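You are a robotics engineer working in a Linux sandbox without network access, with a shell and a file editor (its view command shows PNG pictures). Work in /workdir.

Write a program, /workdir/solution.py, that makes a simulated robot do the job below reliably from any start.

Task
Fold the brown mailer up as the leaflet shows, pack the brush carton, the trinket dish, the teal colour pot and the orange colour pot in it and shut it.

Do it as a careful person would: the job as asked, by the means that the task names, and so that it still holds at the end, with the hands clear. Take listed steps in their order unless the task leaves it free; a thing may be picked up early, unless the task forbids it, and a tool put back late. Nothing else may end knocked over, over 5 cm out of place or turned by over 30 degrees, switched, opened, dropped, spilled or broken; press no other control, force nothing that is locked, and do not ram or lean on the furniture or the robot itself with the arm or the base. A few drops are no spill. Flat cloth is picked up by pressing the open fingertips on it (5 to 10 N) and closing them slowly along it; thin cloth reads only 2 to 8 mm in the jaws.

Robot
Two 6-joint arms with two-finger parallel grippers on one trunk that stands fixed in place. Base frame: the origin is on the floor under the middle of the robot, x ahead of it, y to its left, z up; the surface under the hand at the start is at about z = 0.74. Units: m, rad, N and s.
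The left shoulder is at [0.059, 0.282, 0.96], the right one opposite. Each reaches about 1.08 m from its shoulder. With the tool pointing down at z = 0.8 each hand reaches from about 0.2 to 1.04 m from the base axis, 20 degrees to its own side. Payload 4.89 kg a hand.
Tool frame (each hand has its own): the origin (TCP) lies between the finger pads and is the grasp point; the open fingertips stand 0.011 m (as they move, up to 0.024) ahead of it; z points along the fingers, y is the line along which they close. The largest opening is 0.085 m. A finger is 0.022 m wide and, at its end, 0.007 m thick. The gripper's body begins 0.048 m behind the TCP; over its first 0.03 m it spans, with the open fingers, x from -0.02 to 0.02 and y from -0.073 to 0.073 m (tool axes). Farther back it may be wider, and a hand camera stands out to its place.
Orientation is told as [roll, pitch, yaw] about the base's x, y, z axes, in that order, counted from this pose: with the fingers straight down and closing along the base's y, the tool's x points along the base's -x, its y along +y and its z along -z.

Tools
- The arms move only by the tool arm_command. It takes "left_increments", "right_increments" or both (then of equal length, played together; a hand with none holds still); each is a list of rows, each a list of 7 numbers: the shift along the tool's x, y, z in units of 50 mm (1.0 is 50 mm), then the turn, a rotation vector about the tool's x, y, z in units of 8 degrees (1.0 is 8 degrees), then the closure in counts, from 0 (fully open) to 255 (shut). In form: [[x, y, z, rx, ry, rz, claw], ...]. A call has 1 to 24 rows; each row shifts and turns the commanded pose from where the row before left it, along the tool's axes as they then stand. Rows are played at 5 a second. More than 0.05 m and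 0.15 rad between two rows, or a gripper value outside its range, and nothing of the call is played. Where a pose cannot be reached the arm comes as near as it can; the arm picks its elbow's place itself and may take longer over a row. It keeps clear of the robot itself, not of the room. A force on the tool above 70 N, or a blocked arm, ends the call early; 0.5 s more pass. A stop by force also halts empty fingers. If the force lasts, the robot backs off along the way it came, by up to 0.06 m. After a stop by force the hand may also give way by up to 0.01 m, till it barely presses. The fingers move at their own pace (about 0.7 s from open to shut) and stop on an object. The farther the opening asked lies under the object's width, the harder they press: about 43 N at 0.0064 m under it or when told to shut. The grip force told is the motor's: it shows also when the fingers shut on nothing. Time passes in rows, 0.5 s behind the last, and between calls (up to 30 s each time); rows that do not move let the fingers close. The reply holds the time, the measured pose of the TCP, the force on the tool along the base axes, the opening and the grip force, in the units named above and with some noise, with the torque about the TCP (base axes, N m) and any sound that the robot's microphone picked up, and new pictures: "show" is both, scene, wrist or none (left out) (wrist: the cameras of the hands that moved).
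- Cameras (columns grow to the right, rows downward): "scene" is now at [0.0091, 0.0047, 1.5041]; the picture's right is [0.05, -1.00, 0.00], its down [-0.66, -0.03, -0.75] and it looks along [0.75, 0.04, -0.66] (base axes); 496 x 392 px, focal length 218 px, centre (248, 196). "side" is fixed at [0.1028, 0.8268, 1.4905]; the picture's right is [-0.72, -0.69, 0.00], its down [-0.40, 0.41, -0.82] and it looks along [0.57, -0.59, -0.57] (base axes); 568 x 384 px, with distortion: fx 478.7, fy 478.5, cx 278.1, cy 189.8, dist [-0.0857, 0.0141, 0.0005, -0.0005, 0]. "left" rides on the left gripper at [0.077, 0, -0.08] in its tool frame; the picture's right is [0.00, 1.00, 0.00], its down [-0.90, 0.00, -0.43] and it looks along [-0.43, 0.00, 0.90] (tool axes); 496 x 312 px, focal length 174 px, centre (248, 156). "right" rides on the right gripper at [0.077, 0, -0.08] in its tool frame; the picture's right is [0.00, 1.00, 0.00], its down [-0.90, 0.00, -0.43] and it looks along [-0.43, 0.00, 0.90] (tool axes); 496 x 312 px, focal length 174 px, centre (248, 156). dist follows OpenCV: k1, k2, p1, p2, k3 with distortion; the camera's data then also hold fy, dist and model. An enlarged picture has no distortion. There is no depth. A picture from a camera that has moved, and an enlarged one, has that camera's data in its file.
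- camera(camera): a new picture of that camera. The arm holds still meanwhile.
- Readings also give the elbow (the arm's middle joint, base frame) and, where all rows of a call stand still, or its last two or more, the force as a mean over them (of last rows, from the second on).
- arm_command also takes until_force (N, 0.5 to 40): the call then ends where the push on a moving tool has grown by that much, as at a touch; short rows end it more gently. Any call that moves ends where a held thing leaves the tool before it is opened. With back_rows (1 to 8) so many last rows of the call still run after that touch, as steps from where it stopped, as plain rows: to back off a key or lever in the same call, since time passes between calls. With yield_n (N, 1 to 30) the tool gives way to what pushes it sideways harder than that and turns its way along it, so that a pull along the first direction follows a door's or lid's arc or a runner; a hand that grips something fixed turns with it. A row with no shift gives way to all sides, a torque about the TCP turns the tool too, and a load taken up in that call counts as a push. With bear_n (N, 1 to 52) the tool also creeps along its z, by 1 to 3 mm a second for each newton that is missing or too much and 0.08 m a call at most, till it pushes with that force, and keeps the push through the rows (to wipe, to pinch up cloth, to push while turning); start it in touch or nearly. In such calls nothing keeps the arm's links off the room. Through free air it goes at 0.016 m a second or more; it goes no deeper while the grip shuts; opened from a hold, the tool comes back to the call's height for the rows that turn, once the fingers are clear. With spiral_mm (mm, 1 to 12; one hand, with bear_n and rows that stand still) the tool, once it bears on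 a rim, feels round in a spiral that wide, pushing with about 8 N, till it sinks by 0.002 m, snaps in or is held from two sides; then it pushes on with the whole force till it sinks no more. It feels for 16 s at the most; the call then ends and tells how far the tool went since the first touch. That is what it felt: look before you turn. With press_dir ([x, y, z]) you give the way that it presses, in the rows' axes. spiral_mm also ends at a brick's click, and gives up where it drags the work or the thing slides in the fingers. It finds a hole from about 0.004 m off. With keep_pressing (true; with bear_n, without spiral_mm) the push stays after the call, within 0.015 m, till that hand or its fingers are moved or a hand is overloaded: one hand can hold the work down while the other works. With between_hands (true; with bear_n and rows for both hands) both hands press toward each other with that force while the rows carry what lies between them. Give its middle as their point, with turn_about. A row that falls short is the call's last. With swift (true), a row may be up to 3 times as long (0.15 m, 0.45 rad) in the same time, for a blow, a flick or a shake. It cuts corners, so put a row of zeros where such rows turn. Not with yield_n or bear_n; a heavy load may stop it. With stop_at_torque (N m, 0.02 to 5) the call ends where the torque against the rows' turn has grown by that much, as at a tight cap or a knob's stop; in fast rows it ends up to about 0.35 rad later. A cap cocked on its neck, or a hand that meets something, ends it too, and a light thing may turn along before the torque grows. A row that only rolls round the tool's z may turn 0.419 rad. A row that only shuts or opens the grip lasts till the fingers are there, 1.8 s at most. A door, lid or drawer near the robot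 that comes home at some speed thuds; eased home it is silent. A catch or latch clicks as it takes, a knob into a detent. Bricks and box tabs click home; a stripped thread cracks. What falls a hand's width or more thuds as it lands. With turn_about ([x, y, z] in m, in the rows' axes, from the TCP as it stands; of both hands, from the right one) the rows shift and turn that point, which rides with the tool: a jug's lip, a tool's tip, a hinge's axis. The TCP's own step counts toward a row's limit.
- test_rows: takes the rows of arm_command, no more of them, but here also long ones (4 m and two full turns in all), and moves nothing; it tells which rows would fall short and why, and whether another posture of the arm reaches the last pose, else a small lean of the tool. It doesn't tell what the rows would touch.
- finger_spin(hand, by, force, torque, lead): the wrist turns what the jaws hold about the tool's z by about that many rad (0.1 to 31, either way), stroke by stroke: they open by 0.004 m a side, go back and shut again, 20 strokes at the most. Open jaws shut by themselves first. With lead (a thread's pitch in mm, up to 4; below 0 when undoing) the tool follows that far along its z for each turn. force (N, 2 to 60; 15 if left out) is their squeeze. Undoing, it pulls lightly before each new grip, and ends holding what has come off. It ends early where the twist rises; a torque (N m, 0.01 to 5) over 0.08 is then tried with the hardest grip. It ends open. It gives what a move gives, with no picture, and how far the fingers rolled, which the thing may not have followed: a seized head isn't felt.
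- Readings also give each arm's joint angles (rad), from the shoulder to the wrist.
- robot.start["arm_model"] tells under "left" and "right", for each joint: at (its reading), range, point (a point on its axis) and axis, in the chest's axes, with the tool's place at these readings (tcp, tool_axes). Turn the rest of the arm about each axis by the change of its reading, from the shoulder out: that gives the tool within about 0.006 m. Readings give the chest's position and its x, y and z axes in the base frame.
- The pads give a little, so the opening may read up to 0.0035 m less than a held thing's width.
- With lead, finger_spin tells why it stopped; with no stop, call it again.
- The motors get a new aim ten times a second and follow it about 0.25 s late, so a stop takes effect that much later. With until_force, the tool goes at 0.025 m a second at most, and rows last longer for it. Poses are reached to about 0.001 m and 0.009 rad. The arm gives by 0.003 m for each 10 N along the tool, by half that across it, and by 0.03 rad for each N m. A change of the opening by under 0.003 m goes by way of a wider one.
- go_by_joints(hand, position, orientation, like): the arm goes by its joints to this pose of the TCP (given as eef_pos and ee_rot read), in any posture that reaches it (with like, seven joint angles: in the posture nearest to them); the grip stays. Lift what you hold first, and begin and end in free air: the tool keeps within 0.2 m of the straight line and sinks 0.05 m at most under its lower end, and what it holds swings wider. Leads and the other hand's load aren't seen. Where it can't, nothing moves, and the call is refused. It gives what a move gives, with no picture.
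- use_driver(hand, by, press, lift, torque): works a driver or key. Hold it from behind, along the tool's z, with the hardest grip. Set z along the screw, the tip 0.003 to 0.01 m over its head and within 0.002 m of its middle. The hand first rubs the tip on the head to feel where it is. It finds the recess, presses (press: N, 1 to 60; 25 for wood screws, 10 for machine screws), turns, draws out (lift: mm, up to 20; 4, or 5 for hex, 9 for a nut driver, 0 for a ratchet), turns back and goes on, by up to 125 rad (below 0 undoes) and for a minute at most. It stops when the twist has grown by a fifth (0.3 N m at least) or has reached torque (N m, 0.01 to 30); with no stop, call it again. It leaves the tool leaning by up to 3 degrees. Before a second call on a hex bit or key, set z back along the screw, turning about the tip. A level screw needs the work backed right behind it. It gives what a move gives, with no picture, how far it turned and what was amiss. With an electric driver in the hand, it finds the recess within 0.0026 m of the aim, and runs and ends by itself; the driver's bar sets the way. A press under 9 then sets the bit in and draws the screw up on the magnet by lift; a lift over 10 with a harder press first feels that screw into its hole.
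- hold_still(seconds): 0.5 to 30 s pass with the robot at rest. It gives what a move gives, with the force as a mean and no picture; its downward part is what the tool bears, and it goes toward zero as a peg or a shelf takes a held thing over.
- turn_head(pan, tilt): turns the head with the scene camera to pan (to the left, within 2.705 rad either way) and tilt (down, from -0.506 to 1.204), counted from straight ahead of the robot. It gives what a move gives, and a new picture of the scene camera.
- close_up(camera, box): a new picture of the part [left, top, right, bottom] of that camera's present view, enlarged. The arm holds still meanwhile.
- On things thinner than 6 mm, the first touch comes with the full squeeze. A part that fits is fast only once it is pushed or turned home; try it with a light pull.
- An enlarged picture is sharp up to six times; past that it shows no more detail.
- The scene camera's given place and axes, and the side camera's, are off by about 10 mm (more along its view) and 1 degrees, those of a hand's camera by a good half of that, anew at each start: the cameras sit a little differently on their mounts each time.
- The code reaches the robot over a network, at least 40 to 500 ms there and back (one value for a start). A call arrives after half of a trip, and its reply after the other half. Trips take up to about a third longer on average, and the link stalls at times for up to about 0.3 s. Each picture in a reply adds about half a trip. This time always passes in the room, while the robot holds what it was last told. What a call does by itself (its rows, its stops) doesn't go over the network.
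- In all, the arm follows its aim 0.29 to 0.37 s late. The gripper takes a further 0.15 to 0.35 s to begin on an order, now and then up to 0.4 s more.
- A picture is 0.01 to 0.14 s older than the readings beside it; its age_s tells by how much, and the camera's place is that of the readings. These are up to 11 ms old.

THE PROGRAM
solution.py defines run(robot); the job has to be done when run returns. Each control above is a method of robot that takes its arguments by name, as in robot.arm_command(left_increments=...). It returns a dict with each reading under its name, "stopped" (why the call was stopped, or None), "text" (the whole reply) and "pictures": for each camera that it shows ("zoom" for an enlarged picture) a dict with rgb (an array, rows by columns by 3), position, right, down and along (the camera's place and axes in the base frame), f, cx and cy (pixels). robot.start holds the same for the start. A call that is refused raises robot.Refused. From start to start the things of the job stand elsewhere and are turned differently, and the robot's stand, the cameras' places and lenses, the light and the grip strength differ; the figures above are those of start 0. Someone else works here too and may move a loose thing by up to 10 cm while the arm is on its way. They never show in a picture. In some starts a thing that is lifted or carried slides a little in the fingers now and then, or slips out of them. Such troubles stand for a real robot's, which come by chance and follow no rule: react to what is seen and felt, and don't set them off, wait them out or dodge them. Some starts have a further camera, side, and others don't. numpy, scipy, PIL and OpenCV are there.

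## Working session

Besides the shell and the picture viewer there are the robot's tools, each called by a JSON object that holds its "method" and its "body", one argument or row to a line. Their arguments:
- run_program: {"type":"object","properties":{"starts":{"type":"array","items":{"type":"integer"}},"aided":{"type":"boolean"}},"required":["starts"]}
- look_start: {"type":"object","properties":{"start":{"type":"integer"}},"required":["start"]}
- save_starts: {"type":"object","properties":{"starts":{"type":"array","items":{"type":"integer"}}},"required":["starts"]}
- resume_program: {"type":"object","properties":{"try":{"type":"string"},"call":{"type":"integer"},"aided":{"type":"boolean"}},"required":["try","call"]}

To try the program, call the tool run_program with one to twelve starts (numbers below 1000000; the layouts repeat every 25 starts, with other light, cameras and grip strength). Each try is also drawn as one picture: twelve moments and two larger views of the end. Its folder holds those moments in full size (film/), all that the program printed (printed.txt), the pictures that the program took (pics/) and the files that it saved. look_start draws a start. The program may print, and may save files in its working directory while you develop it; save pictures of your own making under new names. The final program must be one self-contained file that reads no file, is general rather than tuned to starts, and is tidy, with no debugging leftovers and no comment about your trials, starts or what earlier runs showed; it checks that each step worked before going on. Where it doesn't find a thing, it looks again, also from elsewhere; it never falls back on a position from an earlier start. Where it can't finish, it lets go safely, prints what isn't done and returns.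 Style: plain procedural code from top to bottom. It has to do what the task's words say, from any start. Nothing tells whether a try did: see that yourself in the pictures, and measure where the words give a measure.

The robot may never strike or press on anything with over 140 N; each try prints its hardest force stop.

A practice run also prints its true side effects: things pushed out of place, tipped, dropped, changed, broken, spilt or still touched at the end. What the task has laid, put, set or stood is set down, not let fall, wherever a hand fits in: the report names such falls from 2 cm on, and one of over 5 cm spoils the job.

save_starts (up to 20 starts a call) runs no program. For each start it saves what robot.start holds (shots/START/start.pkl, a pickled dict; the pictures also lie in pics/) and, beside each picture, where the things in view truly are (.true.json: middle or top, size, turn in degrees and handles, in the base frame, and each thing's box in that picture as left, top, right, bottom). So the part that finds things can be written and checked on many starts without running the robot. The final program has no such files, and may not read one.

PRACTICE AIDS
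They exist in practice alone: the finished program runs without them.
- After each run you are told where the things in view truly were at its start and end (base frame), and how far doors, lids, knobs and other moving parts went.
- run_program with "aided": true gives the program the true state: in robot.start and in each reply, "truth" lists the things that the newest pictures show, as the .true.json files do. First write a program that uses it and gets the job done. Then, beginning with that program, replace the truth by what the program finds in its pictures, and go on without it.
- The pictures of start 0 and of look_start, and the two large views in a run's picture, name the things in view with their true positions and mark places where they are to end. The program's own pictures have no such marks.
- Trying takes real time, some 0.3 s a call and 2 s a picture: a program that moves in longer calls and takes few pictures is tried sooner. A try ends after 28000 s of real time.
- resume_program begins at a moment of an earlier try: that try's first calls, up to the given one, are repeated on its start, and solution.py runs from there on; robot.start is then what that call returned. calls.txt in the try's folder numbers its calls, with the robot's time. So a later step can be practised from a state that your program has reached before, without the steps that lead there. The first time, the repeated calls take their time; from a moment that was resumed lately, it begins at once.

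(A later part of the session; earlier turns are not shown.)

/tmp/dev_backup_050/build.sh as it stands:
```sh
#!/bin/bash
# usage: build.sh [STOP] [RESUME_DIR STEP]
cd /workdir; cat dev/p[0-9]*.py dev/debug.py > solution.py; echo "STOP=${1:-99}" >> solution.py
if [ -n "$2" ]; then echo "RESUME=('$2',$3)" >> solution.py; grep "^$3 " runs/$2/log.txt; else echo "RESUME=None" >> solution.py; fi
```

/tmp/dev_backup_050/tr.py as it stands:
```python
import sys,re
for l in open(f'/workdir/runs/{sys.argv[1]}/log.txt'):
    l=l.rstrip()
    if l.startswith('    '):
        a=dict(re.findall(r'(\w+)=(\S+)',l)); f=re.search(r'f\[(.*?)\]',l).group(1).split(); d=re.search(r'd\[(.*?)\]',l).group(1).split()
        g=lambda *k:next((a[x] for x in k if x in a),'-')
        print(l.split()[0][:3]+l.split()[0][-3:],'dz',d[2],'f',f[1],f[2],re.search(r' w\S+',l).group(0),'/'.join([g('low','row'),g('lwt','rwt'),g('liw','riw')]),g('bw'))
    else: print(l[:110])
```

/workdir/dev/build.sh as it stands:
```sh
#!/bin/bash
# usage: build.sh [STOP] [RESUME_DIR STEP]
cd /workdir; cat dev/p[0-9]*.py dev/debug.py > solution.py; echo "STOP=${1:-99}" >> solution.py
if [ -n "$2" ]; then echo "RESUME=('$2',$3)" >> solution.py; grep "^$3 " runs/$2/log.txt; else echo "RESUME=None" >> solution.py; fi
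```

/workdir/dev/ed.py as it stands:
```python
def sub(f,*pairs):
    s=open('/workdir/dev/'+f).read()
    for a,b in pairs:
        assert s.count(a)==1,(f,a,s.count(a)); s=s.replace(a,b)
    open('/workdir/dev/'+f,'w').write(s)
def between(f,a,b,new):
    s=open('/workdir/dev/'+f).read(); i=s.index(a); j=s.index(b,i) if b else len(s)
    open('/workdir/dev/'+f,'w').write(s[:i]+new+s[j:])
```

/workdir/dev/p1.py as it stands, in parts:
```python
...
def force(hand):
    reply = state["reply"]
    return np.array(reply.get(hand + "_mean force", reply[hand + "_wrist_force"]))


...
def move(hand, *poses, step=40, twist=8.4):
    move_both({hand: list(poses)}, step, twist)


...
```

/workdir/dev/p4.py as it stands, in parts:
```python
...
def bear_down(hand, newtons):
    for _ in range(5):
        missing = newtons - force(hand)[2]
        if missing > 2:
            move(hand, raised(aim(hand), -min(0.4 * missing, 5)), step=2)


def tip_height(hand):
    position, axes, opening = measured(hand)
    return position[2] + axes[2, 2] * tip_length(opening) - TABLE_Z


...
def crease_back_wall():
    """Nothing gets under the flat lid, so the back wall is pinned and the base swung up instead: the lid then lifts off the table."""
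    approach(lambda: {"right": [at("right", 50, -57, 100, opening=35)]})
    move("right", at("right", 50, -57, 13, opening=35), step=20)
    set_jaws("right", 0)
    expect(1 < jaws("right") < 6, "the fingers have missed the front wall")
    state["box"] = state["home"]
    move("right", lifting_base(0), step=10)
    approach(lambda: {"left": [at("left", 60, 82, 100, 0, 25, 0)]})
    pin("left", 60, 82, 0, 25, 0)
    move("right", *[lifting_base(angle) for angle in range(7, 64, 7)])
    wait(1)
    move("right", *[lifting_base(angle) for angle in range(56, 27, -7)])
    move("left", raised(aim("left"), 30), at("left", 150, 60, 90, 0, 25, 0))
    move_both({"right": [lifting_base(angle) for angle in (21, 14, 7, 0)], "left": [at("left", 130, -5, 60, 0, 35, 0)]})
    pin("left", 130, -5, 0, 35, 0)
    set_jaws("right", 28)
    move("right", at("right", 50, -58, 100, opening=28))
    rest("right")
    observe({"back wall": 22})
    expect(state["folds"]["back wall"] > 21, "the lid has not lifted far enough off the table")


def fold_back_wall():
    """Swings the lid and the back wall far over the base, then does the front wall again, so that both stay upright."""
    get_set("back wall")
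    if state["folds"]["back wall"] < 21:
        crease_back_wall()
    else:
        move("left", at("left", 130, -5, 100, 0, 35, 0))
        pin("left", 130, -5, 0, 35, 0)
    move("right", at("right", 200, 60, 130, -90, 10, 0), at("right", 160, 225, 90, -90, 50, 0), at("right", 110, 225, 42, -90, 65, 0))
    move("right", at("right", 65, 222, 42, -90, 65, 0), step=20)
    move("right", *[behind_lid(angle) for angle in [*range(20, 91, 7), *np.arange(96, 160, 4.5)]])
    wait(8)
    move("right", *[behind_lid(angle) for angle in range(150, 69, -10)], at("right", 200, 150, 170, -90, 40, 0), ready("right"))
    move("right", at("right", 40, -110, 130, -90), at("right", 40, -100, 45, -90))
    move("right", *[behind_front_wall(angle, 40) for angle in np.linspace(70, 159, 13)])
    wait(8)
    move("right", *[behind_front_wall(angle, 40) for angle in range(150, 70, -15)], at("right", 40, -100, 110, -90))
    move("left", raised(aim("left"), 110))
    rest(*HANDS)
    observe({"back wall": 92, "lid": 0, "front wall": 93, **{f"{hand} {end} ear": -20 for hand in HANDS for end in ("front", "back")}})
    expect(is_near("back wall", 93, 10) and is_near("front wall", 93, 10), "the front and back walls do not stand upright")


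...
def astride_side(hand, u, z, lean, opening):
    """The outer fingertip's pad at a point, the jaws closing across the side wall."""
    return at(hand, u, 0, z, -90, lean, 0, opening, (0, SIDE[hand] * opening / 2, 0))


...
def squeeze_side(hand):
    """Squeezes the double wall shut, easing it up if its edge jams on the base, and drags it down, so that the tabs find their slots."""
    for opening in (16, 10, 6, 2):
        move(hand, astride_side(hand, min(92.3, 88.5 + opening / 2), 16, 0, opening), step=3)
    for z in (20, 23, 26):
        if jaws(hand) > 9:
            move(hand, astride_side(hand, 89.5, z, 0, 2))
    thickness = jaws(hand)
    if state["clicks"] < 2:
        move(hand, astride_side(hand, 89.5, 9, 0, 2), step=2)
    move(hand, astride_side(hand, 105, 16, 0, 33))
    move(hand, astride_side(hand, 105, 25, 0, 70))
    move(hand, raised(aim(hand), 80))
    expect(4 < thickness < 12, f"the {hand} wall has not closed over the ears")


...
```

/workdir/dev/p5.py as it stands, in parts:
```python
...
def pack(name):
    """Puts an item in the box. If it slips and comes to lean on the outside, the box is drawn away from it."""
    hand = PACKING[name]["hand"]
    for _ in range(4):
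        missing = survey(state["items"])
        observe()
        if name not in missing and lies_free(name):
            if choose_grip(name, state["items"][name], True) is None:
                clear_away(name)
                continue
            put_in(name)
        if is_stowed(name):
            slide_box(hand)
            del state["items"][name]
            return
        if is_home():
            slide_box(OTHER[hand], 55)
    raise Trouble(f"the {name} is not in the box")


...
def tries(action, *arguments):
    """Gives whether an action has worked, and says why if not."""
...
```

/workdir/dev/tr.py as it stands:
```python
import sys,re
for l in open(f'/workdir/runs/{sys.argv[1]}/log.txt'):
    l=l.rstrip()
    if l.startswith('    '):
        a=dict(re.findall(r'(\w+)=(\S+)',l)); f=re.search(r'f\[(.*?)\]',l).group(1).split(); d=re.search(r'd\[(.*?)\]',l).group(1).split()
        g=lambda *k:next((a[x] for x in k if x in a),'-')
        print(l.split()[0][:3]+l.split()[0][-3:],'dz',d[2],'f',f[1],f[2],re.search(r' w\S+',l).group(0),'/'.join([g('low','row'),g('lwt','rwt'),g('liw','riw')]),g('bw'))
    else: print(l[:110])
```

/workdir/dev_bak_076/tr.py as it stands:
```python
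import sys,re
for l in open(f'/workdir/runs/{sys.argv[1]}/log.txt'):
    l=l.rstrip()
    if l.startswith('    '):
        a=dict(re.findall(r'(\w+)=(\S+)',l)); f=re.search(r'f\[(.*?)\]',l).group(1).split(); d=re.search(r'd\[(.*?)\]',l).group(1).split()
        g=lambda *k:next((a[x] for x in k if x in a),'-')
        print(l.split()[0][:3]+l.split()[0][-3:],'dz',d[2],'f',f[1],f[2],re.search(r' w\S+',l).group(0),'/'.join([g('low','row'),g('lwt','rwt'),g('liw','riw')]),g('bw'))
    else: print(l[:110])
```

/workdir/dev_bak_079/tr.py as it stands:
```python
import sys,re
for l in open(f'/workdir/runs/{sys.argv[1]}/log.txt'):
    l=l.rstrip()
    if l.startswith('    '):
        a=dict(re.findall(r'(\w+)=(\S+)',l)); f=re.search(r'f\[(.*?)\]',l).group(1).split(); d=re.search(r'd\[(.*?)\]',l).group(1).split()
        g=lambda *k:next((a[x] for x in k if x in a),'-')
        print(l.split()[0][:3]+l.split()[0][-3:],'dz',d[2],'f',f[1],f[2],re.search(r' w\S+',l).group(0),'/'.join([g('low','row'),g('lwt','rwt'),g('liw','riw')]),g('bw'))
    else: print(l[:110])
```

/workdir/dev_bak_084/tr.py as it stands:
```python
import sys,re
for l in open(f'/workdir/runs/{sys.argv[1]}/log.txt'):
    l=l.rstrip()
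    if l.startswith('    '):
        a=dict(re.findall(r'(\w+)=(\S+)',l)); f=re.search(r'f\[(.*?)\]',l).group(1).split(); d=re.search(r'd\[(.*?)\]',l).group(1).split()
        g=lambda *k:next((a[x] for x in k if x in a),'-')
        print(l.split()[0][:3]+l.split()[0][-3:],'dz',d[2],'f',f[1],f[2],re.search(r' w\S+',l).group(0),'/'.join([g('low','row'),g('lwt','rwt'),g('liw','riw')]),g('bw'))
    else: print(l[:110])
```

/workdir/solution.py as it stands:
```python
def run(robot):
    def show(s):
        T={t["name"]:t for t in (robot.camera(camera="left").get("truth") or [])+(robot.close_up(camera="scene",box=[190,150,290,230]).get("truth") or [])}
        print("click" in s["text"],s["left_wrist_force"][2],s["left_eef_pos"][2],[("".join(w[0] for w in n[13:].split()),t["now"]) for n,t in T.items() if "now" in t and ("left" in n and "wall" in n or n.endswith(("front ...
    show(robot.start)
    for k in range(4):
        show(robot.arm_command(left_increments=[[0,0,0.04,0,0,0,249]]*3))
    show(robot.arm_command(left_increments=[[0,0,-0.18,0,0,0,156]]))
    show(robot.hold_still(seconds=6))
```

{"method": "resume_program", "body": {
  "try": "086_start134",
  "call": 294,
  "aided": true
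}}

```text
start 134: the program ran to its end; ended at 431 s after 20 calls; force stops 0; side effects: kit box is still touched; picture: runs/092_start134/film.png
truly, at the start (base frame, m): brown mailer middle [0.782, -0.054, 0.741], turned -102.0 degrees; brush carton middle [0.701, 0.191, 0.749], turned 79.0 degrees; brown mailer inside top [0.786, -0.055, 0.742], turned -102.0 degrees; trinket dish middle [0.8, 0.307, 0.75], turned -9.0 degrees; colour pot middle [0.862, -0.215, 0.75], turned 172.0 degrees; colour pot middle [0.884, -0.294, 0.75], turned -117.0 degrees; brown mailer right inner wall middle [0.744, -0.226, 0.741], turned to 0.0 degrees (shut 90.0, open 0.0); brown mailer right wall top middle [0.75, -0.198, 0.741], turned to 0.0 degrees (shut 90.0, open 0.0); brown mailer right outer wall middle [0.757, -0.169, 0.741], turned to -0.0 degrees (shut 90.0, open 0.0); brown mailer right front ear middle [0.678, -0.147, 0.741], turned to -0.0 degrees (shut 90.0, open 0.0); brown mailer right back ear middle [0.837, -0.182, 0.741], turned to -0.0 degrees (shut 90.0, open 0.0); mould key middle [0.785, -0.423, 0.748], turned -90.0 degrees; pouring collar middle [0.69, -0.45, 0.746], turned -90.0 degrees; mould key middle [0.84, -0.418, 0.748], turned -90.0 degrees; brown mailer front wall middle [0.702, -0.036, 0.741], turned to 0.0 degrees (shut 90.0, open 0.0); brown mailer right lid wing middle [0.923, -0.191, 0.741], turned to 0.0 degrees (shut 90.0, open 0.0)
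truly, at the end (base frame, m): brown mailer middle [0.658, -0.003, 0.741], turned -90.0 degrees; brush carton middle [0.684, 0.3, 0.749], turned 0.0 degrees; brown mailer inside top [0.662, -0.003, 0.742], turned -90.0 degrees; trinket dish middle [0.8, 0.307, 0.75], turned -9.0 degrees; colour pot middle [0.816, -0.31, 0.75], turned 171.0 degrees; colour pot middle [0.884, -0.294, 0.75], turned -117.0 degrees; brown mailer left inner wall middle [0.657, 0.083, 0.769], turned to 97.9 degrees (shut 90.0, open 0.0); brown mailer left outer wall middle [0.657, 0.088, 0.768], turned to 89.5 degrees (shut 90.0, open 0.0); brown mailer left wall top middle [0.657, 0.086, 0.795], turned to 81.3 degrees (shut 90.0, open 0.0); brown mailer left front ear middle [0.623, 0.086, 0.769], turned to 89.4 degrees (shut 90.0, open 0.0); brown mailer front wall middle [0.599, -0.003, 0.767], turned to 83.8 degrees (shut 90.0, open 0.0); brown mailer back wall middle [0.717, -0.003, 0.768], turned to 83.8 degrees (shut 90.0, open 0.0); brown mailer right front ear middle [0.624, -0.091, 0.769], turned to 91.7 degrees (shut 90.0, open 0.0); brown mailer right back ear middle [0.692, -0.092, 0.769], turned to 87.8 degrees (shut 90.0, open 0.0); brown mailer right outer wall middle [0.658, -0.121, 0.741], turned to 0.0 degrees (shut 90.0, open 0.0); brown mailer left lid wing middle [0.724, 0.1, 0.851], turned to 0.8 degrees (shut 90.0, open 0.0)
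truly, parts that move: brown mailer right inner wall turns from 90 (shut) to 0 (open) degrees: 0 at the start, 0 to 0 on the way, 0 at the end; brown mailer right wall top turns from 90 (shut) to 0 (open) degrees: 0 at the start, 0 to 0 on the way, 0 at the end; brown mailer right outer wall turns from 90 (shut) to 0 (open) degrees: -0 at the start, -0 to -0 on the way, 0 at the end; brown mailer right front ear turns from 90 (shut) to 0 (open) degrees: -0 at the start, -0 to 91.7 on the way, 91.7 at the end; brown mailer right back ear turns from 90 (shut) to 0 (open) degrees: -0 at the start, -0 to 87.8 on the way, 87.8 at the end; brown mailer front wall turns from 90 (shut) to 0 (open) degrees: 0 at the start, 0 to 83.8 on the way, 83.8 at the end; brown mailer right lid wing turns from 90 (shut) to 0 (open) degrees: 0 at the start, 0 to 0 on the way, 0 at the end; brown mailer left inner wall turns from 90 (shut) to 0 (open) degrees: 107.7 at the start, 97.7 to 107.7 on the way, 97.9 at the end
False -0.2 0.7817 [('liw', 107.7), ('low', 90.0), ('lwt', 72.6), ('fw', 83.4), ('bw', 83.4)]
False 14.3 0.7817 [('liw', 107.6), ('low', 90.1), ('lwt', 72.6), ('fw', 83.4), ('bw', 83.4)]
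False 21.5 0.7796 [('liw', 104.5), ('low', 90.1), ('lwt', 75.8), ('fw', 83.5), ('bw', 83.5)]
False 22.1 0.7722 [('liw', 101.3), ('low', 90.0), ('lwt', 79.1), ('fw', 83.6), ('bw', 83.6)]
False 20.6 0.7669 [('low', 89.8), ('liw', 97.7), ('lwt', 82.8), ('fw', 83.7), ('bw', 83.7)]
False -0.3 0.7665 [('liw', 97.9), ('low', 89.5), ('lwt', 81.3), ('fw', 83.8), ('bw', 83.8)]
False 0.2 0.7665 [('liw', 97.9), ('low', 89.5), ('lwt', 81.3), ('fw', 83.8), ('bw', 83.8)]
```

```bash
cd /workdir; python - <<'E'
import sys; sys.path.insert(0,'dev')
from ed import *
sub('p4.py',('''    if state["clicks"] < 2:
        move(hand, astride_side(hand, 89.5, 9, 0, 2), step=2)
    move(hand, astride_side(hand, 105, 16, 0, 33))
''','''    for z in (9, 3, -2, -7):
        if state["clicks"] < 2 and force(hand)[2] < 34:
            move(hand, astride_side(hand, 89.5, z, 0, 2), step=2)
    move(hand, astride_side(hand, 105, max(tip_height(hand) - 2, 4), 0, 33))
'''))
E
sed -n '/^def squeeze_side/,/^def lock_side/p' dev/p4.py; sh dev/build.sh 10 086_start131 9 >/dev/null; echo "WATCH=('squeeze_side','lock_side'); MAXFAIL=0; WATCH_AT=(100,0,30)" >> solution.py
```

```text
def squeeze_side(hand):
    """Squeezes the double wall shut, easing it up if its edge jams on the base, and drags it down, so that the tabs find their slots."""
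    for opening in (16, 10, 6, 2):
        move(hand, astride_side(hand, min(92.3, 88.5 + opening / 2), 16, 0, opening), step=3)
    for z in (20, 23, 26):
        if jaws(hand) > 9:
            move(hand, astride_side(hand, 89.5, z, 0, 2))
    thickness = jaws(hand)
    for z in (9, 3, -2, -7):
        if state["clicks"] < 2 and force(hand)[2] < 34:
            move(hand, astride_side(hand, 89.5, z, 0, 2), step=2)
    move(hand, astride_side(hand, 105, max(tip_height(hand) - 2, 4), 0, 33))
    move(hand, astride_side(hand, 105, 25, 0, 70))
    move(hand, raised(aim(hand), 80))
    expect(4 < thickness < 12, f"the {hand} wall has not closed over the ears")


def lock_side(hand):
```

{"method": "resume_program", "body": {
  "try": "086_start131",
  "call": 343,
  "aided": true
}}

```text
start 131: the program ran to its end; ended at 630 s after 74 calls; force stops 0; side effects: none; picture: runs/093_start131/film.png
truly, at the start (base frame, m): brown mailer middle [0.814, -0.205, 0.741], turned 14.0 degrees; brush carton middle [0.745, 0.205, 0.749], turned 147.0 degrees; brown mailer inside top [0.813, -0.201, 0.742], turned 14.0 degrees; trinket dish middle [0.987, 0.155, 0.75], turned -74.0 degrees; colour pot middle [0.956, -0.345, 0.75], turned 148.0 degrees; colour pot middle [0.767, -0.437, 0.75], turned -58.0 degrees; letter d block middle [0.73, 0.405, 0.76], turned 94.0 degrees; brown mailer left inner wall middle [0.643, -0.247, 0.741], turned to -0.0 degrees (shut 90.0, open 0.0); brown mailer tuck flap middle [0.756, 0.032, 0.741], turned to -0.0 degrees (shut 90.0, open 0.0); letter a block middle [0.79, 0.405, 0.76], turned -85.0 degrees; brown mailer left wall top middle [0.671, -0.24, 0.741], turned to -0.0 degrees (shut 90.0, open 0.0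); brass thumb nut middle [0.88, 0.315, 0.746], turned -90.0 degrees; brown mailer left front ear middle [0.724, -0.311, 0.741], turned to -0.0 degrees (shut 90.0, open 0.0); letter e block middle [0.73, 0.455, 0.76], turned -93.0 degrees; brown mailer left outer wall middle [0.699, -0.233, 0.741], turned to -0.0 degrees (shut 90.0, open 0.0); letter m block middle [0.79, 0.455, 0.76], turned -92.0 degrees
truly, at the end (base frame, m): brown mailer middle [0.714, -0.039, 0.741], turned -89.0 degrees; brush carton middle [0.745, 0.279, 0.749], turned -180.0 degrees; brown mailer inside top [0.718, -0.039, 0.742], turned -89.0 degrees; trinket dish middle [0.975, 0.211, 0.75], turned -74.0 degrees; colour pot middle [0.956, -0.345, 0.75], turned 148.0 degrees; colour pot middle [0.767, -0.437, 0.75], turned -58.0 degrees; brown mailer left lid wing middle [0.776, 0.065, 0.852], turned to 0.7 degrees (shut 90.0, open 0.0); brown mailer right lid wing middle [0.775, -0.14, 0.852], turned to 10.1 degrees (shut 90.0, open 0.0); brown mailer left wall top middle [0.712, 0.05, 0.795], turned to 87.2 degrees (shut 90.0, open 0.0); brown mailer right wall top middle [0.715, -0.128, 0.795], turned to 89.0 degrees (shut 90.0, open 0.0); brown mailer right outer wall middle [0.715, -0.13, 0.768], turned to 89.5 degrees (shut 90.0, open 0.0); brown mailer left outer wall middle [0.712, 0.052, 0.768], turned to 89.5 degrees (shut 90.0, open 0.0); brown mailer right front ear middle [0.682, -0.128, 0.768], turned to 89.5 degrees (shut 90.0, open 0.0); brown mailer left front ear middle [0.679, 0.049, 0.768], turned to 89.5 degrees (shut 90.0, open 0.0); brown mailer right inner wall middle [0.715, -0.125, 0.769], turned to 91.2 degrees (shut 90.0, open 0.0); brown mailer left inner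 wall middle [0.712, 0.047, 0.769], turned to 92.1 degrees (shut 90.0, open 0.0)
truly, parts that move: brown mailer left inner wall turns from 90 (shut) to 0 (open) degrees: -0 at the start, -0 to 92.6 on the way, 92.1 at the end; brown mailer tuck flap turns from 90 (shut) to 0 (open) degrees: -0 at the start, -0 to -0 on the way, 0 at the end; brown mailer left wall top turns from 90 (shut) to 0 (open) degrees: -0 at the start, -0 to 87.6 on the way, 87.2 at the end; brown mailer left front ear turns from 90 (shut) to 0 (open) degrees: -0 at the start, -0 to 89.5 on the way, 89.5 at the end; brown mailer left outer wall turns from 90 (shut) to 0 (open) degrees: -0 at the start, -0 to 89.5 on the way, 89.5 at the end; brown mailer right lid wing turns from 90 (shut) to 0 (open) degrees: 10 at the start, 10 to 10.1 on the way, 10.1 at the end; brown mailer left lid wing turns from 90 (shut) to 0 (open) degrees: 0.7 at the start, 0.7 to 0.7 on the way, 0.7 at the end; brown mailer right inner wall turns from 90 (shut) to 0 (open) degrees: -0 at the start, -0 to 106 on the way, 91.2 at the end
```

```bash
cd /workdir; python dev/tr.py 093_start131 | tail -20
```

```text
   hold l #361 f[-5.4  1.8 21.6] h3.9
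  o37 #369 crease_side s0.69 [713.4 -38.2   0.6] e[ 0.3 -0.3 -0.3] riw=18 (fw 86) (rfe 96)
squ287 dz 1.7 f 0.7 3.5  w17.9/h17.7 90/101/61 -
squ287 dz 2.5 f 3.5 5.5  w13.1/h18.6 89/86/83 -
squ287 dz 2.5 f -1.4 5.9  w6.6/h18.5 90/74/106 -
squ287 dz 2.4 f -3.1 5.7  w6.6/h18.5 90/75/106 -
squ294 dz 8.9 f -1.6 19.6  w6.6/h18.0 90/81/100 -
   !! #395 squeeze_side:1294  heard: click, click
squ294 dz 12.1 f -3.1 26.5  w6.6/h15.2 90/89/92 -
squ295 dz -0.4 f 0.2 -1.3  w32.7/h12.8 90/89/91 -
squ296 dz -0.5 f -0.9 -0.5  w70.9/h24.8 90/89/91 -
squ297 dz 0.6 f 0. -0.4  w70.9/h105.9 -/89/91 86
loc303 dz -0.1 f -0.1 -0.4  w0.0/h104.9 -/89/91 86
loc304 dz 0.5 f 0.5 -0.3  w0.0/h62.5 90/89/91 -
loc305 dz 4.8 f 0. 9.9  w0.0/h55.8 90/89/91 -
loc310 dz 1.9 f 0.2 0.  w0.0/h132.0 -/89/- 86
   up l f[-0.4  1.5 27. ] d[ 3.   0.8 -1.3] sunk16.3
  o38 #417 fold_side s0.78 [714.4 -38.9   0.8] e[ 0.8  0.1 -0.2] row=90/90 bw=88 lid=-2 (rw 10)
10 pack('teal pot',) #417 t629
end 628.8
```

```bash
cd /workdir; python - <<'E'
import sys; sys.path.insert(0,'dev')
from ed import *
sub('p4.py',('state["folds"]["back wall"] > 21,','state["folds"]["back wall"] > 19,'),('state["folds"]["back wall"] < 21:','state["folds"]["back wall"] <= 19:'))
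sub('p5.py',('''    for _ in range(4):
        if tries(step''','''    for _ in range(5):
        if tries(step'''))
E
cat dev/p[0-9]*.py > solution.py; rm -rf dev_bak_094; cp -r dev dev_bak_094; python -m pyflakes solution.py 2>&1 | head; python -c "import solution"; awk 'length>150' solution.py | wc -l
```

```text
python3.13: No module named pyflakes
0
```

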